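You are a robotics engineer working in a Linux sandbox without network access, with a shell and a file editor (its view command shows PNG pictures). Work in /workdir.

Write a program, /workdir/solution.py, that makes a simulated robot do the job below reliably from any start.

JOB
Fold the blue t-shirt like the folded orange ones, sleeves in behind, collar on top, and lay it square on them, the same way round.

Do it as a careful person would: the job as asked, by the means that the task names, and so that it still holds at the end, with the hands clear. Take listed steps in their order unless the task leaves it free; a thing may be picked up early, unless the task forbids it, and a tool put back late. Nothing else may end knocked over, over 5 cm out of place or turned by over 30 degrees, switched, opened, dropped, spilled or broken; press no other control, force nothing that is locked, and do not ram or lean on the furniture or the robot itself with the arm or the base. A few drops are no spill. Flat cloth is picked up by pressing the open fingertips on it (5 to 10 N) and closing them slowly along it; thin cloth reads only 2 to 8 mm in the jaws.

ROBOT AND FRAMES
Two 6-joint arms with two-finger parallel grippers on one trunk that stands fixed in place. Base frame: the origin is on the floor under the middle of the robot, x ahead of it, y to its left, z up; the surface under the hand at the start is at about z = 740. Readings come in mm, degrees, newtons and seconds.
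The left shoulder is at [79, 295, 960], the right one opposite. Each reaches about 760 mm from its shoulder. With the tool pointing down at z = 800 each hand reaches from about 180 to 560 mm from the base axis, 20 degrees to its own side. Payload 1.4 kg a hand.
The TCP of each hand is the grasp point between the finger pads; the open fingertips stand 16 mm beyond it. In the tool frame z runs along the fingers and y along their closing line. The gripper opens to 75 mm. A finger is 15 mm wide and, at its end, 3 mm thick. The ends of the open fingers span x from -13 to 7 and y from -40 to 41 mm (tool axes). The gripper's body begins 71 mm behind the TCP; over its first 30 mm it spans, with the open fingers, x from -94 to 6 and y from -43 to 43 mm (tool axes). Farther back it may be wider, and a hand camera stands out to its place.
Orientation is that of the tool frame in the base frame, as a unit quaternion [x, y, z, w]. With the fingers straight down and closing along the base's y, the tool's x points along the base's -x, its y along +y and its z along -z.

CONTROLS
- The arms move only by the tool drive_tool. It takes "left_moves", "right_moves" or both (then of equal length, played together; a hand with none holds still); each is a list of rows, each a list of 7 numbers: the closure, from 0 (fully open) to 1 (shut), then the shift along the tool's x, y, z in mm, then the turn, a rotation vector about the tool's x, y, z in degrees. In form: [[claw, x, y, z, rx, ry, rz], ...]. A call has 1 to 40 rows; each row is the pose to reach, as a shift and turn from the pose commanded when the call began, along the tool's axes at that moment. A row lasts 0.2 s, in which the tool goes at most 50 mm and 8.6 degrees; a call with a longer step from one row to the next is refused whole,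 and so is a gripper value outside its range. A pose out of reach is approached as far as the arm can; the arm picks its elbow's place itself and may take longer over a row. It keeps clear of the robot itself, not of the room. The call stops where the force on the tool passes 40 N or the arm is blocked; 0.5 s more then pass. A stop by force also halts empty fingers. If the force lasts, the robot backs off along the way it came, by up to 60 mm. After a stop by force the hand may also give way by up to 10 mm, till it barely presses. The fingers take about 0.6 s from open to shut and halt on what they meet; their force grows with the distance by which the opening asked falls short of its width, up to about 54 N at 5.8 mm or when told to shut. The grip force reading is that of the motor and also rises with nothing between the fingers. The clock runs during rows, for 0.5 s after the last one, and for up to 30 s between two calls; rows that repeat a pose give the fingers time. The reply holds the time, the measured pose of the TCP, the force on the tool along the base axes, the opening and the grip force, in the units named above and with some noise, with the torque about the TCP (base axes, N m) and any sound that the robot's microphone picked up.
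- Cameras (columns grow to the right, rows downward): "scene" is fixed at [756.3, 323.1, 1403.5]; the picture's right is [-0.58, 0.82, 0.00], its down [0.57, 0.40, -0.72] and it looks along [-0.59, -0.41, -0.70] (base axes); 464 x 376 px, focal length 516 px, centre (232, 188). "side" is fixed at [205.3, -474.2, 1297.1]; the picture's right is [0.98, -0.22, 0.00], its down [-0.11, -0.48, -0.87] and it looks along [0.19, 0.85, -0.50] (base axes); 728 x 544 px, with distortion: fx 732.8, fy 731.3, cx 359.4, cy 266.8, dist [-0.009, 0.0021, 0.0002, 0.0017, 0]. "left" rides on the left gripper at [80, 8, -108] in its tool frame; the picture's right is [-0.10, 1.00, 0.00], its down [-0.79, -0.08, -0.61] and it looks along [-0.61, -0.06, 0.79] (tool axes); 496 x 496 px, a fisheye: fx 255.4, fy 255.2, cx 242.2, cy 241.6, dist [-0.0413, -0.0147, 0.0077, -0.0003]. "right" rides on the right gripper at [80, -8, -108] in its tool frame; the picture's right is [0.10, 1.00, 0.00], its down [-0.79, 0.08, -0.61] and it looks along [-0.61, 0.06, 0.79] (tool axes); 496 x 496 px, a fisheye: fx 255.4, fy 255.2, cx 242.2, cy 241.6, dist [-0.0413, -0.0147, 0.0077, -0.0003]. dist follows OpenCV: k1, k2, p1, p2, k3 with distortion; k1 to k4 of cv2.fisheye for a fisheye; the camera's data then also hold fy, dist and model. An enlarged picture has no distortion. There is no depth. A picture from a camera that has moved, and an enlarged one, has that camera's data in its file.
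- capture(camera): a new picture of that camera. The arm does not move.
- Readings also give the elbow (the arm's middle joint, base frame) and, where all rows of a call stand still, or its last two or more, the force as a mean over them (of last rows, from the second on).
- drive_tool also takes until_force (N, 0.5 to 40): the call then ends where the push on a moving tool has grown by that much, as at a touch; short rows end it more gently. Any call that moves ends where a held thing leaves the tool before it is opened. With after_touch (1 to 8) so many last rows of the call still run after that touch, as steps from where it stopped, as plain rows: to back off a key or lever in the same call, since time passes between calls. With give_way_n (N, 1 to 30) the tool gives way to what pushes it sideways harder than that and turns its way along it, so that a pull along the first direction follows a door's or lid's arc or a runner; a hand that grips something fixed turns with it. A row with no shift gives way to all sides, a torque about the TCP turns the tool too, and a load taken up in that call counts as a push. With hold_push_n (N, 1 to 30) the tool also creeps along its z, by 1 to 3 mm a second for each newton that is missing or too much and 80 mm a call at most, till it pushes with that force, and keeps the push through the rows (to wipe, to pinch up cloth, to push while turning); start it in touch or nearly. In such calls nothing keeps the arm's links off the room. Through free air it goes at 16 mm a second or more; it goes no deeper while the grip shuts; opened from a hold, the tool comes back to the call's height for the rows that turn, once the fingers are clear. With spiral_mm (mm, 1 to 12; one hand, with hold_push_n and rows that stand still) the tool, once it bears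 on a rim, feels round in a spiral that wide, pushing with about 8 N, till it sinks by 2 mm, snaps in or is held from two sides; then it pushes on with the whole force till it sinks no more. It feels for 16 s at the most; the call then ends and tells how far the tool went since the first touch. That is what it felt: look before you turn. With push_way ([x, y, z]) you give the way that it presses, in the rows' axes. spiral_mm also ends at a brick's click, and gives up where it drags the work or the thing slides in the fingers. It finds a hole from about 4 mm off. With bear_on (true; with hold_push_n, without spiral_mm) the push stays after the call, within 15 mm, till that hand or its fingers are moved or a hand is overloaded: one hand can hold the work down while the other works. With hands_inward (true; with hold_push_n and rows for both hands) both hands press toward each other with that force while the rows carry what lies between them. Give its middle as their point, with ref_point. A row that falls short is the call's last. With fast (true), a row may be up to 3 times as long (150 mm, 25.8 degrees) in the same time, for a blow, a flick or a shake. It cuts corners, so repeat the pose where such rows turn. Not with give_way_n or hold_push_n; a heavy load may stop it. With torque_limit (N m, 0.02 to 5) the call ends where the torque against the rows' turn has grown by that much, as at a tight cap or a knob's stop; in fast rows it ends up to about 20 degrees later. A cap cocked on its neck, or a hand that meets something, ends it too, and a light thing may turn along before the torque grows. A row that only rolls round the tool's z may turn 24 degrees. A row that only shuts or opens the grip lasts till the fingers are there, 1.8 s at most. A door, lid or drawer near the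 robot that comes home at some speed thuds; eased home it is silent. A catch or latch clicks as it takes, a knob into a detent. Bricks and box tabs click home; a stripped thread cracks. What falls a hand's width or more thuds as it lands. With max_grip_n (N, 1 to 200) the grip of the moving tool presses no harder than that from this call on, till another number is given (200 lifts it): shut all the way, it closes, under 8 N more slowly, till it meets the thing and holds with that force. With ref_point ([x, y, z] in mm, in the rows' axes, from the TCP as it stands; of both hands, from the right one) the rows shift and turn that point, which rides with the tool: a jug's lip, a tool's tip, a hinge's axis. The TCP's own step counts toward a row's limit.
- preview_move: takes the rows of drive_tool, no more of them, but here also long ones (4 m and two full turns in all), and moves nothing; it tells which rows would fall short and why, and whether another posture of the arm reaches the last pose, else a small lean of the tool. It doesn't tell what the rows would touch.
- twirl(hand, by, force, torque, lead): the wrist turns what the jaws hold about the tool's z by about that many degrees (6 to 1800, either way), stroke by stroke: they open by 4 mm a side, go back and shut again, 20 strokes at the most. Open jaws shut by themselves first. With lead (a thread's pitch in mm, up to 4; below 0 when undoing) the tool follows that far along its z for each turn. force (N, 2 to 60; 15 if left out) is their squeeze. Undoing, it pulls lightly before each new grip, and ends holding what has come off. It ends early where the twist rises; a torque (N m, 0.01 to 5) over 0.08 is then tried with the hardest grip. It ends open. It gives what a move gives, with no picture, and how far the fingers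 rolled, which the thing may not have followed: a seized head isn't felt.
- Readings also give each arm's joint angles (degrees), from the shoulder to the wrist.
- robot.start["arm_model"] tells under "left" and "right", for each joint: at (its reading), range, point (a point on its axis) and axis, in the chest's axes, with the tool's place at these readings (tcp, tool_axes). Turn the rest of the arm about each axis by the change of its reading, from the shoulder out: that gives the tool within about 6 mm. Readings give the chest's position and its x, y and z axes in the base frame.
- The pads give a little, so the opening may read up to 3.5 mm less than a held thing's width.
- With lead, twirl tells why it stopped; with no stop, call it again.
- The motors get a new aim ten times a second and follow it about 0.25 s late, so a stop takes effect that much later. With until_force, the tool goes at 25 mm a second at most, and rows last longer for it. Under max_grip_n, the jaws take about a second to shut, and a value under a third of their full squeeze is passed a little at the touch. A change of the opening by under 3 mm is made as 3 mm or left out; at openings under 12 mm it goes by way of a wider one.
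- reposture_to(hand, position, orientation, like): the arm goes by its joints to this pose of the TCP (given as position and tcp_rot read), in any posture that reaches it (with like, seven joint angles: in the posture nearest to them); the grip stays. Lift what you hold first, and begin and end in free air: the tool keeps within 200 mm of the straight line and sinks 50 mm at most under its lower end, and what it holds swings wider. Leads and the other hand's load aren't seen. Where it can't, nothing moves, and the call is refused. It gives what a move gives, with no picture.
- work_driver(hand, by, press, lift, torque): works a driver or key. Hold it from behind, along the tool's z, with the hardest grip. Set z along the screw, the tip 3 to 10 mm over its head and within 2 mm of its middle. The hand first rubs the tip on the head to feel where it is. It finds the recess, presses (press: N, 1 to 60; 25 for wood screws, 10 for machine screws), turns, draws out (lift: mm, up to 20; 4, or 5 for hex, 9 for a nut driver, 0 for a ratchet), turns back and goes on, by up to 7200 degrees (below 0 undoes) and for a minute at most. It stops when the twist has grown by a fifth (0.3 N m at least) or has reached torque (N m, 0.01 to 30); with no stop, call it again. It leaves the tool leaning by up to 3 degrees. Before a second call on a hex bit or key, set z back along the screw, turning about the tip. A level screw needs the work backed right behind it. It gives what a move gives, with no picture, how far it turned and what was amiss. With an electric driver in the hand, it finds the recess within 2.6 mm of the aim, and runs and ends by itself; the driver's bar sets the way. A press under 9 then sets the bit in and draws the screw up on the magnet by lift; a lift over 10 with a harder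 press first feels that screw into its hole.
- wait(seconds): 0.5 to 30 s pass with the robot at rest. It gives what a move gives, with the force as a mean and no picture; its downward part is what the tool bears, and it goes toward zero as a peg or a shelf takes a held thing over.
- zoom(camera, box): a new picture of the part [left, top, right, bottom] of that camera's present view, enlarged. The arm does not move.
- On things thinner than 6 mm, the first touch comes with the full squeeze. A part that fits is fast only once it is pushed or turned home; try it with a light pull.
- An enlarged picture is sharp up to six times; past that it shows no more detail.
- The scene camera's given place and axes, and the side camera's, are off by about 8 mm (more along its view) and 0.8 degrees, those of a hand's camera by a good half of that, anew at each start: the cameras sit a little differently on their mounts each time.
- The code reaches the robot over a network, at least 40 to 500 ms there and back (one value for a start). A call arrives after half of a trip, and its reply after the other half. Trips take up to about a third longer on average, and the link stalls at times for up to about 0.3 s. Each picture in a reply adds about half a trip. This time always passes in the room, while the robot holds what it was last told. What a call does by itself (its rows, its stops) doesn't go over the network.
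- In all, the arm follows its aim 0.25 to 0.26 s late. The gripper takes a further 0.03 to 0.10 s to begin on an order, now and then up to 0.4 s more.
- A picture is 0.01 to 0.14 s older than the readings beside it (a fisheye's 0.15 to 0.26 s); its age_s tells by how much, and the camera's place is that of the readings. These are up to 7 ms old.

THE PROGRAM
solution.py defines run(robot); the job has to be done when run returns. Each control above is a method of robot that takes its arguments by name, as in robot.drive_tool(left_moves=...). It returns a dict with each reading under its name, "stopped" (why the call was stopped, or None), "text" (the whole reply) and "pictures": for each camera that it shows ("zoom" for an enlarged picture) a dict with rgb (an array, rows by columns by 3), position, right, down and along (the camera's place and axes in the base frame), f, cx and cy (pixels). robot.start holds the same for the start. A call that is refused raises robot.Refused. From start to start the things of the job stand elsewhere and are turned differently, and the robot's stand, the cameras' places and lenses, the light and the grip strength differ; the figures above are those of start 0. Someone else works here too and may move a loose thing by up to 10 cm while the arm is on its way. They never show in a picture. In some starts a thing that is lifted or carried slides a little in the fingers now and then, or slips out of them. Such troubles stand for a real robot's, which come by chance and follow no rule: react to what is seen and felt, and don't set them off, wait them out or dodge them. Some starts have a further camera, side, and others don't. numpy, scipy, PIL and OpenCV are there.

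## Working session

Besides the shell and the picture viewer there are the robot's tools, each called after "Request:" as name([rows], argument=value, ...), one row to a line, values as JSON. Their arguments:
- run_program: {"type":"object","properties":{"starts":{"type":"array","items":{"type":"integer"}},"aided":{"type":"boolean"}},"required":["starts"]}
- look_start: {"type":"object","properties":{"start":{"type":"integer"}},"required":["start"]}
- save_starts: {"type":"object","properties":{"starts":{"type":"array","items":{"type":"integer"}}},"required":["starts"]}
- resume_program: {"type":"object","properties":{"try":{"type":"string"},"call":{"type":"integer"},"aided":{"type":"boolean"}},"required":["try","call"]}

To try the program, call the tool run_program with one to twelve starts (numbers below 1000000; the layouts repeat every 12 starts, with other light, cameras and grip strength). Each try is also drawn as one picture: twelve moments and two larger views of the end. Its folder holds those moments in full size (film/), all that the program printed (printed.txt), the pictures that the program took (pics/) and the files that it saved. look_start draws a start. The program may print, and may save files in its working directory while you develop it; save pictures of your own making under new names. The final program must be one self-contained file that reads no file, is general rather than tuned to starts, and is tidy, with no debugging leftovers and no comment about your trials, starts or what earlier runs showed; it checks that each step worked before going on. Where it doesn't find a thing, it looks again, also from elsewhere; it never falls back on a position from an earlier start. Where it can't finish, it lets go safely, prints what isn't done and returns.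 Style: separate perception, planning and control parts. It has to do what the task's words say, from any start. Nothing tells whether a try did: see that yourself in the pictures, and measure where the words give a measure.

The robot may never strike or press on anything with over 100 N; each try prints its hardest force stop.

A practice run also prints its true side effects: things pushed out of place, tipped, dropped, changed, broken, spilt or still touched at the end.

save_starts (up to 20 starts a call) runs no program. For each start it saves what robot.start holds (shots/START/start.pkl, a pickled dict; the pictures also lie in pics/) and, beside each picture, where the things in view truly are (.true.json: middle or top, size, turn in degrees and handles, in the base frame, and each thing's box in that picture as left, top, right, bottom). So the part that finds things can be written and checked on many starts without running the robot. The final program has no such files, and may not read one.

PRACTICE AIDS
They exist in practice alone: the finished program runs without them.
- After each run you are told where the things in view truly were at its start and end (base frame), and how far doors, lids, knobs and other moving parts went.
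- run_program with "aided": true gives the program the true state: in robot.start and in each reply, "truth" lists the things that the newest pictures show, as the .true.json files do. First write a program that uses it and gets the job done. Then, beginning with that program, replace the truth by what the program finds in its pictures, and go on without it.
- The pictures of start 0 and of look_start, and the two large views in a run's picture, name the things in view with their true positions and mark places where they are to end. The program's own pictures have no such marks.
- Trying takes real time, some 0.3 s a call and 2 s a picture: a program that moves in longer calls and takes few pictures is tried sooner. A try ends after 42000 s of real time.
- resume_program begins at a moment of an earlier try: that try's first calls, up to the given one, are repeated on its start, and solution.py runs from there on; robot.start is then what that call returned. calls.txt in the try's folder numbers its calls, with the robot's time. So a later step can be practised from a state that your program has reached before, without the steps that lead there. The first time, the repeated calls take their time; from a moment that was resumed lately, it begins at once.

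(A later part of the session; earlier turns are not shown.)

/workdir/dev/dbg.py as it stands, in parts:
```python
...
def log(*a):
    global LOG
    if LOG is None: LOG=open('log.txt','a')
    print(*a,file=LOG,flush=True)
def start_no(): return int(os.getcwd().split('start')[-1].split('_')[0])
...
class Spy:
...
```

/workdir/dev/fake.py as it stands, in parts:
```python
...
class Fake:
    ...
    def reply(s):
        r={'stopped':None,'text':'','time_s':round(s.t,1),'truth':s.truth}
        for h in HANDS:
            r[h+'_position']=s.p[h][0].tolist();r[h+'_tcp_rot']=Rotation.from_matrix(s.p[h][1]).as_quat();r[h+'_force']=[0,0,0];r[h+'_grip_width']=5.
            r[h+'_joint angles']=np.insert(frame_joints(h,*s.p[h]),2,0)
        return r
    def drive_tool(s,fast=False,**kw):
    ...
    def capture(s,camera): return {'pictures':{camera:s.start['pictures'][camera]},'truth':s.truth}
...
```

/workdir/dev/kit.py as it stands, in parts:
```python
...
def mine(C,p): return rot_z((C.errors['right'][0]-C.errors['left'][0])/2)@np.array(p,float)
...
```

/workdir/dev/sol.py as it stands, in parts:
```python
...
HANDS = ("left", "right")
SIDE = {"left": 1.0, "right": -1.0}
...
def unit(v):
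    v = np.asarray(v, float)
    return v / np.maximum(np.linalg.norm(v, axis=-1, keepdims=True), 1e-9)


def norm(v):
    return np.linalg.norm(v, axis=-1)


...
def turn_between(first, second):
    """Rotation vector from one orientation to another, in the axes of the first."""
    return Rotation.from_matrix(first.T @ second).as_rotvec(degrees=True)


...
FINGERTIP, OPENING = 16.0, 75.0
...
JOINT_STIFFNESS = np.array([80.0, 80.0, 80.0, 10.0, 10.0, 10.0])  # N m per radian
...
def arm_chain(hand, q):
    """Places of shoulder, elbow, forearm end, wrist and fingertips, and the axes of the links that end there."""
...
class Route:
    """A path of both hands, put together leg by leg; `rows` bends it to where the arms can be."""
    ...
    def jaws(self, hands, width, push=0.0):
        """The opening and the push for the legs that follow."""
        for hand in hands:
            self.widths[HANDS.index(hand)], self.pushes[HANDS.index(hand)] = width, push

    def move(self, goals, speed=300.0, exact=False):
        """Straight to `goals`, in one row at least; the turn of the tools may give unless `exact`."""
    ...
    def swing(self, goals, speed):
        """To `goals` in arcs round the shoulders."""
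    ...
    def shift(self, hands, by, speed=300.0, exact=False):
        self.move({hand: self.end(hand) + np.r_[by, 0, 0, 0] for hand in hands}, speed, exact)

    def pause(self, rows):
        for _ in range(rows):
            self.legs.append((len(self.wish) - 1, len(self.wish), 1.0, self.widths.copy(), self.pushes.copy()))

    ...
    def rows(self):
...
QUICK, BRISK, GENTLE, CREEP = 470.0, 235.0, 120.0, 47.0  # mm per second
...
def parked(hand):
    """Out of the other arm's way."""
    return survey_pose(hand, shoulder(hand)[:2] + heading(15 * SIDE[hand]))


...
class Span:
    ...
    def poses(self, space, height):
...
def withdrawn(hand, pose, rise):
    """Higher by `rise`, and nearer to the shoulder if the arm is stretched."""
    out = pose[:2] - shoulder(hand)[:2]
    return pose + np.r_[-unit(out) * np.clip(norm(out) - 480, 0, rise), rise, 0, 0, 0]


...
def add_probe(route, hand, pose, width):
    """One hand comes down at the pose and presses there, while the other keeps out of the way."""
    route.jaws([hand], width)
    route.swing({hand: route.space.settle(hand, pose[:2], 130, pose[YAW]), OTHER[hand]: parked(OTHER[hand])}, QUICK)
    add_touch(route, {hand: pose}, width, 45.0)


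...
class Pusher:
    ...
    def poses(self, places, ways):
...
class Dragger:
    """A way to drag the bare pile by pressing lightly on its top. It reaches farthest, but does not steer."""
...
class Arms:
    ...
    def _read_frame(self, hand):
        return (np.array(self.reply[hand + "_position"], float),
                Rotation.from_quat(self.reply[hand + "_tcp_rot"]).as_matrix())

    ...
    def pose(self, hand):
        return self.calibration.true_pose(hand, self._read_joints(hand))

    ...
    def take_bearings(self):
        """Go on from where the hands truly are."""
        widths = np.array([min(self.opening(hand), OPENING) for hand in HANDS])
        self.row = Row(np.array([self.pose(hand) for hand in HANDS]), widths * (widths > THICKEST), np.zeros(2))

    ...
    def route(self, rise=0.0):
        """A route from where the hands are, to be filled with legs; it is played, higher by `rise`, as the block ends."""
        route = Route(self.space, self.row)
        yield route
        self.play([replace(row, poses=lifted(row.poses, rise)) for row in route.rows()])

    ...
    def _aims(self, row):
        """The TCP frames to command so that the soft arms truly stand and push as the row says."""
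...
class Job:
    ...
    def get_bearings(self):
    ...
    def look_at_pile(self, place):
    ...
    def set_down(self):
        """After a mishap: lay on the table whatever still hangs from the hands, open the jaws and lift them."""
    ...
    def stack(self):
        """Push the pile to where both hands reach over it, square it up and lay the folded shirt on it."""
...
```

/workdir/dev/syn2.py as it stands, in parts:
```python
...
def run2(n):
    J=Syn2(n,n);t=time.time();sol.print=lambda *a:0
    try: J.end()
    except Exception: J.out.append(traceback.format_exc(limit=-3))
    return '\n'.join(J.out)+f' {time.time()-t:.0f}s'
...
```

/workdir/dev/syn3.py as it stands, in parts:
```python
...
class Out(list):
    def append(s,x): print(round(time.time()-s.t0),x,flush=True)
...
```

```bash
cd /workdir/dev; cat > exp_d.py <<'E'
"drag variants"
from dbg import *
import sol
from sol import *
from kit import mine
f0=lambda x:np.round(x).astype(int).tolist()
VAR=[('ff',10,0.6),('ff',16,0.6),('hp',8,0),('hp',14,0),('ff',16,0),('ff',22,0.5)]
def yielding2(hand,q,push):
    points, axes = arm_chain(hand, q);pitch = axes[..., 0, :, 1]
    turns = np.stack([0 * pitch, pitch, pitch, pitch, SIDE[hand] * axes[..., 3, :, 0],-SIDE[hand] * axes[..., 4, :, 2]], -2)
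    levers = points[..., 4:, :] - points[..., [0, 0, 1, 2, 3, 3], :]
    return np.degrees((np.cross(levers, push*np.r_[SIDEWAYS,-1]) * turns).sum(-1) / 1000.0 / JOINT_STIFFNESS)
SIDEWAYS=np.zeros(2);sol.yielding=yielding2
def run(robot):
    robot=Spy(robot);job=Job(robot);job.get_bearings();A=job.arms;kind,N,mu=VAR[(start_no()//12)%6]
    def truth():
        robot.capture(camera='scene');t={('u' if x['centre'][2]>760 else 'l'):np.r_[mine(job.calibration,x['centre'])[:2],x['yaw']+90] for x in robot.seen if 'orange' in x['name']}
        if len(t)<2:
            for h in HANDS:
                robot.capture(camera=h);t.update({('u' if x['centre'][2]>760 else 'l'):np.r_[mine(job.calibration,x['centre'])[:2],x['yaw']+90] for x in robot.seen if 'orange' in x['name']})
        return t
    job.space.pile=None;t=truth();out=[f'{kind} {N} {mu}']
    for hand,tilt,goal in [('right',45,(645,-35)),('right',45,(690,-135)),('right',45,(615,-50)),('left',45,(540,30)),('left',45,(620,20)),('right',45,(530,-30)),('right',15,(480,-100))]:
        u=t.get('u',t.get('l'));d=np.array(goal)-u[:2];way=unit(d);dr=Dragger(hand,tilt,30,0)
        ps=u[:2]+30*way+np.linspace(0,norm(d)+(25 if not mu else 12),4)[:,None]*way;poses=dr.poses(ps,np.zeros(4))
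        try:
            with A.route() as r: add_probe(r,hand,poses[0],OPENING)
            if kind=='ff':
                with A.route() as r: r.jaws([hand],OPENING,N);r.pause(2)
                F0=A.reply[hand+'_force'];SIDEWAYS[:]=mu*way
                with A.route() as r:
                    for p in poses: r.move({hand:p},70.)
                    r.pause(2)
            else:
                F0=A.reply[hand+'_force'];r=Route(A.space,A.row);r.pause(6)
                for p in poses: r.move({hand:p},50.)
                r.pause(2);rows=r.rows();i=HANDS.index(hand);o,fr=A.aims[i];mv=[]
                for row in rows:
                    a=A._aims(row)[i];mv.append(np.r_[0,fr.T@(a[0]-o),turn_between(fr,a[1])].tolist())
                A.reply=robot.drive_tool(**{hand+'_moves':mv},hold_push_n=N,push_way=(fr.T@[0,0,-1.]).tolist())
            F=A.reply[hand+'_force'];lag=A.pose(hand)[:3]-poses[-1][:3];SIDEWAYS[:]=0
            if kind=='hp':
                up=(fr.T@[0,0,1.]);a=A._aims(rows[-1])[i];up=a[1].T@[0,0,1.]
                A.reply=robot.drive_tool(**{hand+'_moves':[np.r_[0,up*k,0,0,0].tolist() for k in (30,60,90,120,120)]});A.aims=[A._read_frame(h) if h==hand else A.aims[j] for j,h in enumerate(HANDS)];A.take_bearings()
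            else:
                with A.route() as r: r.jaws([hand],OPENING);r.shift([hand],[0,0,50],BRISK)
            note=''
        except Failure as e:
            SIDEWAYS[:]=0;note=str(e)[:60];F0=F=lag=np.zeros(3);job.set_down()
        with A.route() as r: r.swing({h:parked(h) for h in HANDS},QUICK)
        n=truth();m=lambda k:f0(n[k]-t[k]) if k in n and k in t else None
        out.append(f'{hand[0]}{f0(d)} u{m("u")} l{m("l")} F{f0(F)} lag{f0(lag)} {note}'.replace(', ',','));log('>>',out[-1]);t=n
    open('out.txt','w').write('\n'.join(out)+'\n')
E
cat > ../solution.py <<'E'
import sys; sys.path.insert(0,'/workdir/dev')
def run(robot):
    import exp_d; exp_d.run(robot)
E
cat dbg.py | head -50
```

```text
"""development wrapper: logs every call and saves pictures"""
import sys,os,time,pickle,traceback
sys.path.insert(0,'/workdir/dev')
import numpy as np
np.set_printoptions(precision=1,suppress=True,linewidth=200)
LOG=None
def log(*a):
    global LOG
    if LOG is None: LOG=open('log.txt','a')
    print(*a,file=LOG,flush=True)
def start_no(): return int(os.getcwd().split('start')[-1].split('_')[0])
def blue(truth):
    for t in truth or []:
        if t['name'].startswith('blue'): return t
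class Spy:
    def __init__(s,robot):
        s.r=robot;s.start=robot.start;s.Refused=robot.Refused;s.n=0;s.last=robot.start;s.truth=robot.start.get('truth');s.t0=time.time();s.tag='';s.seen=[]
    def __getattr__(s,name):
        def call(**kw):
            t=time.time();r=getattr(s.r,name)(**kw);s.n+=1
            if name=='preview_move':
                if 'every row' not in r['text']: log('PREVIEW',r['text'])
                return r
            s.seen=r.get('truth') or s.seen
            if blue(r.get('truth')): s.truth=r['truth']
            if name in('capture','zoom'):
                log(f"#{s.n} {name} {kw['camera']} real={time.time()-t:.0f}")
            else:
                if 'time_s' in r: s.last=r
                pickle.dump((s.n,name,kw,{k:v for k,v in r.items() if k!='pictures'}),open('calls.pkl','ab'))
                n=max([len(v) for k,v in kw.items() if k.endswith('_moves')]+[0])
                log(f"#{s.n} {name} t={r.get('time_s')} real={time.time()-t:.0f}/{time.time()-s.t0:.0f} rows={n}",{k:v for k,v in kw.items() if not k.endswith('_moves')} or '',
                    *[f"{h[0].upper()} {np.round(r[h+'_position']).astype(int).tolist()} F{np.round(r[h+'_force']).astype(int).tolist()} w{r[h+'_grip_width']}" for h in('left','right') if h+'_position' in r],r.get('stopped') or '')
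                extra=[l for l in r['text'].split('\n') if l and not l.startswith(('left_','right_','time_s','chest','left joints','right joints','truth'))]
                if extra: log('    TEXT',' | '.join(extra)[:400])
            return r
        return call
def draw(S,name,marks=(),polys=(),half=380):
    """top view mosaic: robot at the bottom, its left on the left"""
    import cv2,sol
    c=S.centre if S.found else np.array([450,50.]);g=sol.Grid(c-half,c+half,1.5);best=np.full(g.shape,-1e9);im=np.zeros((*g.shape,3),np.float32)
    for p in S.pictures:
        px=g.pixels(p,sol.CLOTH_Z);ok=sol.sample(~sol.grow(sol.shrink(p.robot(),2),4),px)>.9
        w=np.where(ok,-sol.norm(g.points-p.position[:2])*(1 if p.fisheye is not None else .5),-1e8);u=w>best;im[u]=sol.sample(p.rgb,px)[u];best[u]=w[u]
    im=np.clip(im*1.25,0,255).astype(np.uint8)[...,::-1].copy()
    T=lambda P:(g.shape[0]-1-g.to_cells(P)[...,::-1]).astype(np.int32)
    im=im.transpose(1,0,2)[::-1,::-1].copy()
    if S.found: cv2.polylines(im,[T(S.outline)],True,(255,255,255),1)
    for P in polys: cv2.polylines(im,[T(np.asarray(P))],True,(0,0,255),1)
    for p,t,col in marks:
```

Request:
run_program(starts=[5,17,29,41,53,65,77,89,101,113,125,137], aided=true)

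```text
start 5: the program crashed; ended at 43 s after 42 calls; force stops 0; side effects: none; picture: runs/044_start5/film.png
truly, at the start (base frame, mm): blue t-shirt middle [392.0, 265.0, 766.0], its own corners (two of the hem, then the upper outer ends) [[383.0, 206.0, 746.0], [357.0, 253.0, 742.0], [425.0, 256.0, 741.0], [266.0, 339.0, 747.0]], the middle of its top edge [380.0, 319.0, 742.0], 20% lying open; folded orange t-shirt middle [611.0, 74.0, 771.0], turned -58.0 degrees; folded orange t-shirt middle [609.0, 73.0, 750.0], turned -61.0 degrees
truly, at the end (base frame, mm): blue t-shirt middle [392.0, 265.0, 766.0], its own corners (two of the hem, then the upper outer ends) [[383.0, 206.0, 746.0], [357.0, 253.0, 742.0], [425.0, 256.0, 741.0], [266.0, 339.0, 747.0]], the middle of its top edge [380.0, 319.0, 742.0], 20% lying open
Traceback (most recent call last):
  File "solution.py", line 3, in run
    import exp_d; exp_d.run(robot)
                  ~~~~~~~~~^^^^^^^
  File "/workdir/dev/exp_d.py", line 24, in run
    u=t.get('u',t.get('l'));d=np.array(goal)-u[:2];way=unit(d);dr=Dragger(hand,tilt,30,0)
                                             ~^^^^
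TypeError: 'NoneType' object is not subscriptable

start 17: the program crashed; ended at 48 s after 35 calls; force stops 0; side effects: ct pile is still touched; picture: runs/044_start17/film.png
truly, at the start (base frame, mm): blue t-shirt middle [392.0, 265.0, 766.0], its own corners (two of the hem, then the upper outer ends) [[383.0, 206.0, 746.0], [357.0, 253.0, 742.0], [425.0, 256.0, 741.0], [266.0, 339.0, 747.0]], the middle of its top edge [380.0, 319.0, 742.0], 20% lying open; folded orange t-shirt middle [611.0, 74.0, 771.0], turned -58.0 degrees; folded orange t-shirt middle [609.0, 73.0, 750.0], turned -61.0 degrees
truly, at the end (base frame, mm): blue t-shirt middle [392.0, 265.0, 766.0], its own corners (two of the hem, then the upper outer ends) [[383.0, 206.0, 746.0], [357.0, 253.0, 742.0], [425.0, 256.0, 741.0], [266.0, 339.0, 747.0]], the middle of its top edge [380.0, 319.0, 742.0], 20% lying open; folded orange t-shirt middle [610.0, 74.0, 768.0], turned -58.0 degrees; folded orange t-shirt middle [609.0, 73.0, 750.0], turned -61.0 degrees
Traceback (most recent call last):
  File "solution.py", line 3, in run
    import exp_d; exp_d.run(robot)
                  ~~~~~~~~~^^^^^^^
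  File "/workdir/dev/exp_d.py", line 31, in run
    with A.route() as r:
         ~~~~~~~^^
  File "/workdir/dev/sol.py", line 2272, in route
    self.play([replace(row, poses=lifted(row.poses, rise)) for row in route.rows()])
    ~~~~~~~~~^^^^^^^^^^^^^^^^^^^^^^^^^^^^^^^^^^^^^^^^^^^^^^^^^^^^^^^^^^^^^^^^^^^^^^^
  File "/workdir/dev/sol.py", line 2300, in play
    self._drive(moves, bool(fast), aims, rows[len(moves[0]) - 1])
    ~~~~~~~~~~~^^^^^^^^^^^^^^^^^^^^^^^^^^^^^^^^^^^^^^^^^^^^^^^^^^
  File "/workdir/dev/sol.py", line 2307, in _drive
    self.reply = self.robot.drive_tool(left_moves=moves[0], right_moves=moves[1], fast=fast)
                 ~~~~~~~~~~~~~~~~~~~~~^^^^^^^^^^^^^^^^^^^^^^^^^^^^^^^^^^^^^^^^^^^^^^^^^^^^^^
  File "/workdir/dev/dbg.py", line 20, in call
    t=time.time();r=getattr(s.r,name)(**kw);s.n+=1
                    ~~~~~~~~~~~~~~~~~^^^^^^
Refused: row 1 steps farther than a row can; nothing moved

start 29: the program crashed; ended at 36 s after 32 calls; force stops 0; side effects: ct pile is still touched; picture: runs/044_start29/film.png
truly, at the start (base frame, mm): blue t-shirt middle [392.0, 265.0, 766.0], its own corners (two of the hem, then the upper outer ends) [[383.0, 206.0, 746.0], [357.0, 253.0, 742.0], [425.0, 256.0, 741.0], [266.0, 339.0, 747.0]], the middle of its top edge [380.0, 319.0, 742.0], 20% lying open; folded orange t-shirt middle [611.0, 74.0, 771.0], turned -58.0 degrees; folded orange t-shirt middle [609.0, 73.0, 750.0], turned -61.0 degrees
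truly, at the end (base frame, mm): blue t-shirt middle [392.0, 265.0, 766.0], its own corners (two of the hem, then the upper outer ends) [[383.0, 206.0, 746.0], [357.0, 253.0, 742.0], [425.0, 256.0, 741.0], [266.0, 339.0, 747.0]], the middle of its top edge [380.0, 319.0, 742.0], 20% lying open; folded orange t-shirt middle [611.0, 74.0, 769.0], turned -58.0 degrees; folded orange t-shirt middle [609.0, 73.0, 750.0], turned -61.0 degrees
Traceback (most recent call last):
  File "solution.py", line 3, in run
    import exp_d; exp_d.run(robot)
                  ~~~~~~~~~^^^^^^^
  File "/workdir/dev/exp_d.py", line 40, in run
    A.reply=robot.drive_tool(**{hand+'_moves':mv},hold_push_n=N,push_way=(fr.T@[0,0,-1.]).tolist())
            ~~~~~~~~~~~~~~~~^^^^^^^^^^^^^^^^^^^^^^^^^^^^^^^^^^^^^^^^^^^^^^^^^^^^^^^^^^^^^^^^^^^^^^^
  File "/workdir/dev/dbg.py", line 20, in call
    t=time.time();r=getattr(s.r,name)(**kw);s.n+=1
                    ~~~~~~~~~~~~~~~~~^^^^^^
Refused: row 1 steps farther than a row can; nothing moved

start 41: the program crashed; ended at 30 s after 32 calls; force stops 0; side effects: ct pile is still touched; picture: runs/044_start41/film.png
truly, at the start (base frame, mm): blue t-shirt middle [392.0, 265.0, 766.0], its own corners (two of the hem, then the upper outer ends) [[383.0, 206.0, 746.0], [357.0, 253.0, 742.0], [425.0, 256.0, 741.0], [266.0, 339.0, 747.0]], the middle of its top edge [380.0, 319.0, 742.0], 20% lying open; folded orange t-shirt middle [611.0, 74.0, 771.0], turned -58.0 degrees; folded orange t-shirt middle [609.0, 73.0, 750.0], turned -61.0 degrees
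truly, at the end (base frame, mm): blue t-shirt middle [392.0, 265.0, 766.0], its own corners (two of the hem, then the upper outer ends) [[383.0, 206.0, 746.0], [357.0, 253.0, 742.0], [425.0, 256.0, 741.0], [266.0, 339.0, 747.0]], the middle of its top edge [380.0, 319.0, 742.0], 20% lying open; folded orange t-shirt middle [611.0, 74.0, 769.0], turned -58.0 degrees; folded orange t-shirt middle [609.0, 73.0, 750.0], turned -61.0 degrees
Traceback (most recent call last):
  File "solution.py", line 3, in run
    import exp_d; exp_d.run(robot)
                  ~~~~~~~~~^^^^^^^
  File "/workdir/dev/exp_d.py", line 40, in run
    A.reply=robot.drive_tool(**{hand+'_moves':mv},hold_push_n=N,push_way=(fr.T@[0,0,-1.]).tolist())
            ~~~~~~~~~~~~~~~~^^^^^^^^^^^^^^^^^^^^^^^^^^^^^^^^^^^^^^^^^^^^^^^^^^^^^^^^^^^^^^^^^^^^^^^
  File "/workdir/dev/dbg.py", line 20, in call
    t=time.time();r=getattr(s.r,name)(**kw);s.n+=1
                    ~~~~~~~~~~~~~~~~~^^^^^^
Refused: row 1 steps farther than a row can; nothing moved

start 53: the program crashed; ended at 34 s after 35 calls; force stops 0; side effects: ct pile is still touched; picture: runs/044_start53/film.png
truly, at the start (base frame, mm): blue t-shirt middle [392.0, 265.0, 766.0], its own corners (two of the hem, then the upper outer ends) [[383.0, 206.0, 746.0], [357.0, 253.0, 742.0], [425.0, 256.0, 741.0], [266.0, 339.0, 747.0]], the middle of its top edge [380.0, 319.0, 742.0], 20% lying open; folded orange t-shirt middle [611.0, 74.0, 771.0], turned -58.0 degrees; folded orange t-shirt middle [609.0, 73.0, 750.0], turned -61.0 degrees
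truly, at the end (base frame, mm): blue t-shirt middle [392.0, 265.0, 766.0], its own corners (two of the hem, then the upper outer ends) [[383.0, 206.0, 746.0], [357.0, 253.0, 742.0], [425.0, 256.0, 741.0], [266.0, 339.0, 747.0]], the middle of its top edge [380.0, 319.0, 742.0], 20% lying open; folded orange t-shirt middle [611.0, 74.0, 768.0], turned -58.0 degrees; folded orange t-shirt middle [609.0, 73.0, 750.0], turned -61.0 degrees
Traceback (most recent call last):
  File "solution.py", line 3, in run
    import exp_d; exp_d.run(robot)
                  ~~~~~~~~~^^^^^^^
  File "/workdir/dev/exp_d.py", line 31, in run
    with A.route() as r:
         ~~~~~~~^^
  File "/workdir/dev/sol.py", line 2272, in route
    self.play([replace(row, poses=lifted(row.poses, rise)) for row in route.rows()])
    ~~~~~~~~~^^^^^^^^^^^^^^^^^^^^^^^^^^^^^^^^^^^^^^^^^^^^^^^^^^^^^^^^^^^^^^^^^^^^^^^
  File "/workdir/dev/sol.py", line 2300, in play
    self._drive(moves, bool(fast), aims, rows[len(moves[0]) - 1])
    ~~~~~~~~~~~^^^^^^^^^^^^^^^^^^^^^^^^^^^^^^^^^^^^^^^^^^^^^^^^^^
  File "/workdir/dev/sol.py", line 2307, in _drive
    self.reply = self.robot.drive_tool(left_moves=moves[0], right_moves=moves[1], fast=fast)
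                 ~~~~~~~~~~~~~~~~~~~~~^^^^^^^^^^^^^^^^^^^^^^^^^^^^^^^^^^^^^^^^^^^^^^^^^^^^^^
  File "/workdir/dev/dbg.py", line 20, in call
    t=time.time();r=getattr(s.r,name)(**kw);s.n+=1
                    ~~~~~~~~~~~~~~~~~^^^^^^
Refused: row 1 steps farther than a row can; nothing moved

start 65: the program crashed; ended at 29 s after 37 calls; force stops 0; side effects: ct pile is still touched; picture: runs/044_start65/film.png
truly, at the start (base frame, mm): blue t-shirt middle [392.0, 265.0, 766.0], its own corners (two of the hem, then the upper outer ends) [[383.0, 206.0, 746.0], [357.0, 253.0, 742.0], [425.0, 256.0, 741.0], [266.0, 339.0, 747.0]], the middle of its top edge [380.0, 319.0, 742.0], 20% lying open; folded orange t-shirt middle [611.0, 74.0, 771.0], turned -58.0 degrees; folded orange t-shirt middle [609.0, 73.0, 750.0], turned -61.0 degrees
truly, at the end (base frame, mm): blue t-shirt middle [392.0, 265.0, 766.0], its own corners (two of the hem, then the upper outer ends) [[383.0, 206.0, 746.0], [357.0, 253.0, 742.0], [425.0, 256.0, 741.0], [266.0, 339.0, 747.0]], the middle of its top edge [380.0, 319.0, 742.0], 20% lying open; folded orange t-shirt middle [610.0, 74.0, 768.0], turned -58.0 degrees; folded orange t-shirt middle [609.0, 73.0, 750.0], turned -61.0 degrees
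Traceback (most recent call last):
  File "solution.py", line 3, in run
    import exp_d; exp_d.run(robot)
                  ~~~~~~~~~^^^^^^^
  File "/workdir/dev/exp_d.py", line 31, in run
    with A.route() as r:
         ~~~~~~~^^
  File "/workdir/dev/sol.py", line 2272, in route
    self.play([replace(row, poses=lifted(row.poses, rise)) for row in route.rows()])
    ~~~~~~~~~^^^^^^^^^^^^^^^^^^^^^^^^^^^^^^^^^^^^^^^^^^^^^^^^^^^^^^^^^^^^^^^^^^^^^^^
  File "/workdir/dev/sol.py", line 2300, in play
    self._drive(moves, bool(fast), aims, rows[len(moves[0]) - 1])
    ~~~~~~~~~~~^^^^^^^^^^^^^^^^^^^^^^^^^^^^^^^^^^^^^^^^^^^^^^^^^^
  File "/workdir/dev/sol.py", line 2307, in _drive
    self.reply = self.robot.drive_tool(left_moves=moves[0], right_moves=moves[1], fast=fast)
                 ~~~~~~~~~~~~~~~~~~~~~^^^^^^^^^^^^^^^^^^^^^^^^^^^^^^^^^^^^^^^^^^^^^^^^^^^^^^
  File "/workdir/dev/dbg.py", line 20, in call
    t=time.time();r=getattr(s.r,name)(**kw);s.n+=1
                    ~~~~~~~~~~~~~~~~~^^^^^^
Refused: row 1 steps farther than a row can; nothing moved

start 77: the program crashed; ended at 39 s after 42 calls; force stops 0; side effects: none; picture: runs/044_start77/film.png
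truly, at the start (base frame, mm): blue t-shirt middle [392.0, 265.0, 766.0], its own corners (two of the hem, then the upper outer ends) [[383.0, 206.0, 746.0], [357.0, 253.0, 742.0], [425.0, 256.0, 741.0], [266.0, 339.0, 747.0]], the middle of its top edge [380.0, 319.0, 742.0], 20% lying open; folded orange t-shirt middle [611.0, 74.0, 771.0], turned -58.0 degrees; folded orange t-shirt middle [609.0, 73.0, 750.0], turned -61.0 degrees
truly, at the end (base frame, mm): blue t-shirt middle [392.0, 265.0, 766.0], its own corners (two of the hem, then the upper outer ends) [[383.0, 206.0, 746.0], [357.0, 253.0, 742.0], [425.0, 256.0, 741.0], [266.0, 339.0, 747.0]], the middle of its top edge [380.0, 319.0, 742.0], 20% lying open
Traceback (most recent call last):
  File "solution.py", line 3, in run
    import exp_d; exp_d.run(robot)
                  ~~~~~~~~~^^^^^^^
  File "/workdir/dev/exp_d.py", line 24, in run
    u=t.get('u',t.get('l'));d=np.array(goal)-u[:2];way=unit(d);dr=Dragger(hand,tilt,30,0)
                                             ~^^^^
TypeError: 'NoneType' object is not subscriptable

start 89: the program crashed; ended at 37 s after 35 calls; force stops 0; side effects: ct pile is still touched; picture: runs/044_start89/film.png
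truly, at the start (base frame, mm): blue t-shirt middle [392.0, 265.0, 766.0], its own corners (two of the hem, then the upper outer ends) [[383.0, 206.0, 746.0], [357.0, 253.0, 742.0], [425.0, 256.0, 741.0], [266.0, 339.0, 747.0]], the middle of its top edge [380.0, 319.0, 742.0], 20% lying open; folded orange t-shirt middle [611.0, 74.0, 771.0], turned -58.0 degrees; folded orange t-shirt middle [609.0, 73.0, 750.0], turned -61.0 degrees
truly, at the end (base frame, mm): blue t-shirt middle [392.0, 265.0, 766.0], its own corners (two of the hem, then the upper outer ends) [[383.0, 206.0, 746.0], [357.0, 253.0, 742.0], [425.0, 256.0, 741.0], [266.0, 339.0, 747.0]], the middle of its top edge [380.0, 319.0, 742.0], 20% lying open; folded orange t-shirt middle [610.0, 74.0, 768.0], turned -58.0 degrees; folded orange t-shirt middle [609.0, 73.0, 750.0], turned -61.0 degrees
Traceback (most recent call last):
  File "solution.py", line 3, in run
    import exp_d; exp_d.run(robot)
                  ~~~~~~~~~^^^^^^^
  File "/workdir/dev/exp_d.py", line 31, in run
    with A.route() as r:
         ~~~~~~~^^
  File "/workdir/dev/sol.py", line 2272, in route
    self.play([replace(row, poses=lifted(row.poses, rise)) for row in route.rows()])
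    ~~~~~~~~~^^^^^^^^^^^^^^^^^^^^^^^^^^^^^^^^^^^^^^^^^^^^^^^^^^^^^^^^^^^^^^^^^^^^^^^
  File "/workdir/dev/sol.py", line 2300, in play
    self._drive(moves, bool(fast), aims, rows[len(moves[0]) - 1])
    ~~~~~~~~~~~^^^^^^^^^^^^^^^^^^^^^^^^^^^^^^^^^^^^^^^^^^^^^^^^^^
  File "/workdir/dev/sol.py", line 2307, in _drive
    self.reply = self.robot.drive_tool(left_moves=moves[0], right_moves=moves[1], fast=fast)
                 ~~~~~~~~~~~~~~~~~~~~~^^^^^^^^^^^^^^^^^^^^^^^^^^^^^^^^^^^^^^^^^^^^^^^^^^^^^^
  File "/workdir/dev/dbg.py", line 20, in call
    t=time.time();r=getattr(s.r,name)(**kw);s.n+=1
                    ~~~~~~~~~~~~~~~~~^^^^^^
Refused: row 1 steps farther than a row can; nothing moved

start 101: the program crashed; ended at 34 s after 34 calls; force stops 0; side effects: ct pile is still touched; picture: runs/044_start101/film.png
truly, at the start (base frame, mm): blue t-shirt middle [392.0, 265.0, 766.0], its own corners (two of the hem, then the upper outer ends) [[383.0, 206.0, 746.0], [357.0, 253.0, 742.0], [425.0, 256.0, 741.0], [266.0, 339.0, 747.0]], the middle of its top edge [380.0, 319.0, 742.0], 20% lying open; folded orange t-shirt middle [611.0, 74.0, 771.0], turned -58.0 degrees; folded orange t-shirt middle [609.0, 73.0, 750.0], turned -61.0 degrees
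truly, at the end (base frame, mm): blue t-shirt middle [392.0, 265.0, 766.0], its own corners (two of the hem, then the upper outer ends) [[383.0, 206.0, 746.0], [357.0, 253.0, 742.0], [425.0, 256.0, 741.0], [266.0, 339.0, 747.0]], the middle of its top edge [380.0, 319.0, 742.0], 20% lying open; folded orange t-shirt middle [611.0, 74.0, 769.0], turned -58.0 degrees; folded orange t-shirt middle [609.0, 73.0, 750.0], turned -61.0 degrees
Traceback (most recent call last):
  File "solution.py", line 3, in run
    import exp_d; exp_d.run(robot)
                  ~~~~~~~~~^^^^^^^
  File "/workdir/dev/exp_d.py", line 40, in run
    A.reply=robot.drive_tool(**{hand+'_moves':mv},hold_push_n=N,push_way=(fr.T@[0,0,-1.]).tolist())
            ~~~~~~~~~~~~~~~~^^^^^^^^^^^^^^^^^^^^^^^^^^^^^^^^^^^^^^^^^^^^^^^^^^^^^^^^^^^^^^^^^^^^^^^
  File "/workdir/dev/dbg.py", line 20, in call
    t=time.time();r=getattr(s.r,name)(**kw);s.n+=1
                    ~~~~~~~~~~~~~~~~~^^^^^^
Refused: row 1 steps farther than a row can; nothing moved

start 113: the program crashed; ended at 38 s after 32 calls; force stops 0; side effects: ct pile is still touched; picture: runs/044_start113/film.png
truly, at the start (base frame, mm): blue t-shirt middle [392.0, 265.0, 766.0], its own corners (two of the hem, then the upper outer ends) [[383.0, 206.0, 746.0], [357.0, 253.0, 742.0], [425.0, 256.0, 741.0], [266.0, 339.0, 747.0]], the middle of its top edge [380.0, 319.0, 742.0], 20% lying open; folded orange t-shirt middle [611.0, 74.0, 771.0], turned -58.0 degrees; folded orange t-shirt middle [609.0, 73.0, 750.0], turned -61.0 degrees
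truly, at the end (base frame, mm): blue t-shirt middle [392.0, 265.0, 766.0], its own corners (two of the hem, then the upper outer ends) [[383.0, 206.0, 746.0], [357.0, 253.0, 742.0], [425.0, 256.0, 741.0], [266.0, 339.0, 747.0]], the middle of its top edge [380.0, 319.0, 742.0], 20% lying open; folded orange t-shirt middle [611.0, 74.0, 769.0], turned -58.0 degrees; folded orange t-shirt middle [609.0, 73.0, 750.0], turned -61.0 degrees
Traceback (most recent call last):
  File "solution.py", line 3, in run
    import exp_d; exp_d.run(robot)
                  ~~~~~~~~~^^^^^^^
  File "/workdir/dev/exp_d.py", line 40, in run
    A.reply=robot.drive_tool(**{hand+'_moves':mv},hold_push_n=N,push_way=(fr.T@[0,0,-1.]).tolist())
            ~~~~~~~~~~~~~~~~^^^^^^^^^^^^^^^^^^^^^^^^^^^^^^^^^^^^^^^^^^^^^^^^^^^^^^^^^^^^^^^^^^^^^^^
  File "/workdir/dev/dbg.py", line 20, in call
    t=time.time();r=getattr(s.r,name)(**kw);s.n+=1
                    ~~~~~~~~~~~~~~~~~^^^^^^
Refused: row 1 steps farther than a row can; nothing moved

start 125: the program crashed; ended at 29 s after 35 calls; force stops 0; side effects: ct pile is still touched; picture: runs/044_start125/film.png
truly, at the start (base frame, mm): blue t-shirt middle [392.0, 265.0, 766.0], its own corners (two of the hem, then the upper outer ends) [[383.0, 206.0, 746.0], [357.0, 253.0, 742.0], [425.0, 256.0, 741.0], [266.0, 339.0, 747.0]], the middle of its top edge [380.0, 319.0, 742.0], 20% lying open; folded orange t-shirt middle [611.0, 74.0, 771.0], turned -58.0 degrees; folded orange t-shirt middle [609.0, 73.0, 750.0], turned -61.0 degrees
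truly, at the end (base frame, mm): blue t-shirt middle [392.0, 265.0, 766.0], its own corners (two of the hem, then the upper outer ends) [[383.0, 206.0, 746.0], [357.0, 253.0, 742.0], [425.0, 256.0, 741.0], [266.0, 339.0, 747.0]], the middle of its top edge [380.0, 319.0, 742.0], 20% lying open; folded orange t-shirt middle [610.0, 74.0, 768.0], turned -58.0 degrees; folded orange t-shirt middle [609.0, 73.0, 750.0], turned -61.0 degrees
Traceback (most recent call last):
  File "solution.py", line 3, in run
    import exp_d; exp_d.run(robot)
                  ~~~~~~~~~^^^^^^^
  File "/workdir/dev/exp_d.py", line 31, in run
    with A.route() as r:
         ~~~~~~~^^
  File "/workdir/dev/sol.py", line 2272, in route
    self.play([replace(row, poses=lifted(row.poses, rise)) for row in route.rows()])
    ~~~~~~~~~^^^^^^^^^^^^^^^^^^^^^^^^^^^^^^^^^^^^^^^^^^^^^^^^^^^^^^^^^^^^^^^^^^^^^^^
  File "/workdir/dev/sol.py", line 2300, in play
    self._drive(moves, bool(fast), aims, rows[len(moves[0]) - 1])
    ~~~~~~~~~~~^^^^^^^^^^^^^^^^^^^^^^^^^^^^^^^^^^^^^^^^^^^^^^^^^^
  File "/workdir/dev/sol.py", line 2307, in _drive
    self.reply = self.robot.drive_tool(left_moves=moves[0], right_moves=moves[1], fast=fast)
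                 ~~~~~~~~~~~~~~~~~~~~~^^^^^^^^^^^^^^^^^^^^^^^^^^^^^^^^^^^^^^^^^^^^^^^^^^^^^^
  File "/workdir/dev/dbg.py", line 20, in call
    t=time.time();r=getattr(s.r,name)(**kw);s.n+=1
                    ~~~~~~~~~~~~~~~~~^^^^^^
Refused: row 1 steps farther than a row can; nothing moved

start 137: the program crashed; ended at 29 s after 35 calls; force stops 0; side effects: ct pile is still touched; picture: runs/044_start137/film.png
truly, at the start (base frame, mm): blue t-shirt middle [392.0, 265.0, 766.0], its own corners (two of the hem, then the upper outer ends) [[383.0, 206.0, 746.0], [357.0, 253.0, 742.0], [425.0, 256.0, 741.0], [266.0, 339.0, 747.0]], the middle of its top edge [380.0, 319.0, 742.0], 20% lying open; folded orange t-shirt middle [611.0, 74.0, 771.0], turned -58.0 degrees; folded orange t-shirt middle [609.0, 73.0, 750.0], turned -61.0 degrees
truly, at the end (base frame, mm): blue t-shirt middle [392.0, 265.0, 766.0], its own corners (two of the hem, then the upper outer ends) [[383.0, 206.0, 746.0], [357.0, 253.0, 742.0], [425.0, 256.0, 741.0], [266.0, 339.0, 747.0]], the middle of its top edge [380.0, 319.0, 742.0], 20% lying open; folded orange t-shirt middle [610.0, 74.0, 768.0], turned -58.0 degrees; folded orange t-shirt middle [609.0, 73.0, 750.0], turned -61.0 degrees
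Traceback (most recent call last):
  File "solution.py", line 3, in run
    import exp_d; exp_d.run(robot)
                  ~~~~~~~~~^^^^^^^
  File "/workdir/dev/exp_d.py", line 31, in run
    with A.route() as r:
         ~~~~~~~^^
  File "/workdir/dev/sol.py", line 2272, in route
    self.play([replace(row, poses=lifted(row.poses, rise)) for row in route.rows()])
    ~~~~~~~~~^^^^^^^^^^^^^^^^^^^^^^^^^^^^^^^^^^^^^^^^^^^^^^^^^^^^^^^^^^^^^^^^^^^^^^^
  File "/workdir/dev/sol.py", line 2300, in play
    self._drive(moves, bool(fast), aims, rows[len(moves[0]) - 1])
    ~~~~~~~~~~~^^^^^^^^^^^^^^^^^^^^^^^^^^^^^^^^^^^^^^^^^^^^^^^^^^
  File "/workdir/dev/sol.py", line 2307, in _drive
    self.reply = self.robot.drive_tool(left_moves=moves[0], right_moves=moves[1], fast=fast)
                 ~~~~~~~~~~~~~~~~~~~~~^^^^^^^^^^^^^^^^^^^^^^^^^^^^^^^^^^^^^^^^^^^^^^^^^^^^^^
  File "/workdir/dev/dbg.py", line 20, in call
    t=time.time();r=getattr(s.r,name)(**kw);s.n+=1
                    ~~~~~~~~~~~~~~~~~^^^^^^
Refused: row 1 steps farther than a row can; nothing moved
```

```bash
cd /workdir/runs; for s in 5 77 17 89 29 101 41 113 53 125 65 137; do echo "== $s $(head -1 044_start$s/out.txt)"; tail -n +2 044_start$s/out.txt; done
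```

```text
== 5 
== 77 
== 17 
== 89 
== 29 
== 101 
== 41 
== 113 
== 53 
== 125 
== 65 
== 137 head: cannot open '044_start5/out.txt' for reading: No such file or directory
tail: cannot open '044_start5/out.txt' for reading: No such file or directory
head: cannot open '044_start77/out.txt' for reading: No such file or directory
tail: cannot open '044_start77/out.txt' for reading: No such file or directory
head: cannot open '044_start17/out.txt' for reading: No such file or directory
tail: cannot open '044_start17/out.txt' for reading: No such file or directory
head: cannot open '044_start89/out.txt' for reading: No such file or directory
tail: cannot open '044_start89/out.txt' for reading: No such file or directory
head: cannot open '044_start29/out.txt' for reading: No such file or directory
tail: cannot open '044_start29/out.txt' for reading: No such file or directory
head: cannot open '044_start101/out.txt' for reading: No such file or directory
tail: cannot open '044_start101/out.txt' for reading: No such file or directory
head: cannot open '044_start41/out.txt' for reading: No such file or directory
tail: cannot open '044_start41/out.txt' for reading: No such file or directory
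head: cannot open '044_start113/out.txt' for reading: No such file or directory
tail: cannot open '044_start113/out.txt' for reading: No such file or directory
head: cannot open '044_start53/out.txt' for reading: No such file or directory
tail: cannot open '044_start53/out.txt' for reading: No such file or directory
head: cannot open '044_start125/out.txt' for reading: No such file or directory
tail: cannot open '044_start125/out.txt' for reading: No such file or directory
head: cannot open '044_start65/out.txt' for reading: No such file or directory
tail: cannot open '044_start65/out.txt' for reading: No such file or directory
head: cannot open '044_start137/out.txt' for reading: No such file or directory
tail: cannot open '044_start137/out.txt' for reading: No such file or directory
```

```bash
cd /workdir/dev; grep -n 'PINCH_FORCE\b.*=\|DRAG_FORCE.*=' ../src/*.py | head -3; sed -n '/^class Route/,$p' ../src/d_plan.py
```

```text
../src/d_plan.py:17:PINCH_FORCE, FIRM_FORCE, DRAG_FORCE = 7.0, 9.5, 5.0
class Route:
    """A path of both hands, put together leg by leg; `rows` bends it to where the arms can be."""

    def __init__(self, space, start):
        self.space = space
        self.wish, self.slack, self.legs = [start.poses], [np.zeros((2, 6))], []
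        self.widths, self.pushes = start.widths.copy(), np.zeros(2)

    def end(self, hand):
        return self.wish[-1][HANDS.index(hand)]

    @property
    def gap(self):
        return norm(self.end("left")[:3] - self.end("right")[:3])

    def jaws(self, hands, width, push=0.0):
        """The opening and the push for the legs that follow."""
        for hand in hands:
            self.widths[HANDS.index(hand)], self.pushes[HANDS.index(hand)] = width, push

    def move(self, goals, speed=300.0, exact=False):
        """Straight to `goals`, in one row at least; the turn of the tools may give unless `exact`."""
        start = self.wish[-1]
        goal = np.array([goals.get(hand, self.end(hand)) for hand in HANDS])
        count = int(max(norm(goal[:, :3] - start[:, :3]).max() / 40, abs(goal - start)[:, 3:].max() / 12)) + 1
        for poses in np.linspace(start, goal, count + 1)[1:]:
            self.wish.append(poses)
            self.slack.append(np.array([self._slack(pose, width, push > 0 or (exact and hand in goals))
                                        for hand, pose, width, push in zip(HANDS, poses, self.widths, self.pushes)]))
        self.legs.append((len(self.wish) - 1 - count, len(self.wish), speed, self.widths.copy(), self.pushes.copy()))

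    def swing(self, goals, speed):
        """To `goals` in arcs round the shoulders."""
        halfway = {hand: (self.end(hand) + goal) / 2 for hand, goal in goals.items()}
        for hand, goal in goals.items():
            outs = np.array([self.end(hand)[:2], goal[:2]]) - shoulder(hand)[:2]
            halfway[hand][:2] = shoulder(hand)[:2] + norm(outs).mean() * unit(unit(outs).sum(0))
        self.move(halfway, speed)
        self.move(goals, speed)

    def shift(self, hands, by, speed=300.0, exact=False):
        self.move({hand: self.end(hand) + np.r_[by, 0, 0, 0] for hand in hands}, speed, exact)

    def pause(self, rows):
        for _ in range(rows):
            self.legs.append((len(self.wish) - 1, len(self.wish), 1.0, self.widths.copy(), self.pushes.copy()))

    @staticmethod
    def _slack(pose, width, exact):
        """How far a pose may stray: a hand that holds cloth keeps its place, a low one its level."""
        if exact:
            return np.zeros(6)
        aloft = np.clip((pose[2] - TABLE_Z - 20) / 120, 0, 1)
        shift = 30.0 * max(aloft - 0.6, 0) / 0.4 if width > 0 else 0.0
        return np.array([shift, shift, shift / 2, 6 + 9 * aloft, 8 + 14 * aloft, 0.5 + 20 * aloft])

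    def _bend(self):
        """The poses nearest to the wished ones that leave the arms room, changing smoothly."""
        wish, slack = np.array(self.wish), np.array(self.slack)
        count = len(wish)
        steps = sparse.kron(sparse.diags([1.0, -1.0], [0, 1], (count - 1, count)), sparse.eye(12))
        steps = steps @ sparse.diags((slack / [8, 8, 8, 5, 5, 5]).ravel())
        keep = sparse.eye(12 * count) + steps.T @ steps
        probes = np.r_[np.zeros((1, 12)), 0.01 * np.eye(12)].reshape(13, 1, 2, 6)
        x, best = np.zeros_like(wish), (-np.inf, wish)
        for attempt in range(24):
            margins = self.space.margins(wish + slack * (x + probes))
            least = margins[0][slack.any((1, 2))].min(initial=9.0)
            best = max(best, (least, wish + slack * x), key=lambda found: found[0])
            if least > 3.5 or (attempt > 9 and best[0] > 1.5):
                break
            wants = 1.5 * np.logaddexp(0, 5 - margins)
            slopes = np.moveaxis(wants[1:] - wants[0], 0, -1) / 0.01
            blocks = np.swapaxes(slopes, 1, 2) @ slopes
            curvature = keep + sparse.bsr_matrix((blocks, np.arange(count), np.arange(count + 1)))
            step = spsolve(curvature.tocsc(), keep @ x.ravel() + (slopes * wants[0][..., None]).sum(1).ravel())
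            x -= np.clip(step.reshape(x.shape), -0.8, 0.8) * (1.0 if attempt < 6 else 0.5)
        return best

    def possible(self):
        return self._bend()[0] > 0.5

    def rows(self):
        least, poses = self._bend()
        if least < -1.5:
            raise Unreachable("the arms have no room for this move")
        rows = []
        for first, end, speed, widths, pushes in self.legs:
            leg = poses[first:end]
            steps = np.diff(leg, axis=0)
            turn_speed = TURN_SPEED if widths.any() or norm(leg[0, 0, :3] - leg[0, 1, :3]) > CLOSE_GAP else LADEN_TURN_SPEED
            seconds = np.maximum(norm(steps[..., :3]) / speed, norm(steps[..., 3:]) / turn_speed).max(-1, initial=1e-6)
            clock = np.r_[0.0, np.cumsum(seconds)]
            for moment in np.linspace(0, clock[-1], int(clock[-1] / ROW_SECONDS) + 2)[1:]:
                pose = [np.interp(moment, clock, track) for track in leg.reshape(-1, 12).T]
                rows.append(Row(np.reshape(pose, (2, 6)), widths, pushes))
        return rows
```

```bash
cd /workdir/dev; python3 - <<'E'
s=open('exp_d.py').read()
s=s.replace("VAR=[('ff',10,0.6),('ff',16,0.6),('hp',8,0),('hp',14,0),('ff',16,0),('ff',22,0.5)]","VAR=[('ff',7,0.7),('ff',11,0.7),('ff',14,0.5),('hp',6,0),('hp',10,0),('hp',14,0)]")
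s=s.replace("def run(robot):","def run(robot):\n    try: run2(robot)\n    except Exception: open('out.txt','a').write(traceback.format_exc()[-300:])\ndef run2(robot):")
a=s.index("        robot.capture(camera='scene')");b=s.index("    job.space.pile=None;t=truth()")
s=s[:a]+"""        t={};get=lambda:t.update({('u' if x['centre'][2]>760 else 'l'):np.r_[mine(job.calibration,x['centre'])[:2],x['yaw']+90] for x in robot.seen if 'orange' in x['name']})
        job.look_at_pile(at);get();job.space.pile=None
        if len(t)<2: robot.capture(camera='scene');get()
        return t
"""+s[b:]
s=s.replace("def truth():","def truth(at):").replace("job.space.pile=None;t=truth();out=[f'{kind} {N} {mu}']","t=truth(job.space.pile.centre);out=[f'{kind} {N} {mu}']")
s=s.replace("""                with A.route() as r: r.jaws([hand],OPENING,N);r.pause(2)
                F0=A.reply[hand+'_force'];SIDEWAYS[:]=mu*way
                with A.route() as r:
""","""                with A.route() as r:
                    for f in np.linspace(7,N,4): r.jaws([hand],OPENING,f);r.pause(1)
                for sh in (.25,.5,.75):
                    SIDEWAYS[:]=sh*mu*way
                    with A.route() as r: r.jaws([hand],OPENING,N);r.pause(1)
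                SIDEWAYS[:]=mu*way
                with A.route() as r:
                    r.jaws([hand],OPENING,N)
""")
s=s.replace("r=Route(A.space,A.row);r.pause(6)","r=Route(A.space,A.row);r.jaws([hand],OPENING,7);r.pause(6)")
s=s.replace(";SIDEWAYS[:]=0\n            if kind=='hp'","\n            if kind=='hp'")
s=s.replace("with A.route() as r: r.jaws([hand],OPENING);r.shift([hand],[0,0,50],BRISK)\n            note=''","with A.route() as r:\n                    for f in np.linspace(N,0,6): r.jaws([hand],OPENING,f);r.pause(1)\n                    r.shift([hand],[0,0,50],BRISK)\n            note='';SIDEWAYS[:]=0")
s=s.replace("except Failure as e","except (Failure,robot.Refused) as e")
s=s.replace("        with A.route() as r: r.swing({h:parked(h) for h in HANDS},QUICK)\n        n=truth();","        with A.route() as r: r.move({hand:withdrawn(hand,r.end(hand),60)},BRISK)\n        n=truth(np.array(goal,float));")
s=s.replace("t=n\n    open('out.txt'","t=n\n        open('out.txt'").replace("lag=A.pose(hand)[:3]-poses[-1][:3]","lag=(A.pose(hand)-poses[-1])[[0,1,2,4]]")
open('exp_d.py','w').write(s)
E
python3 -c "import ast;ast.parse(open('exp_d.py').read())"
```

```text
(no output)
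```

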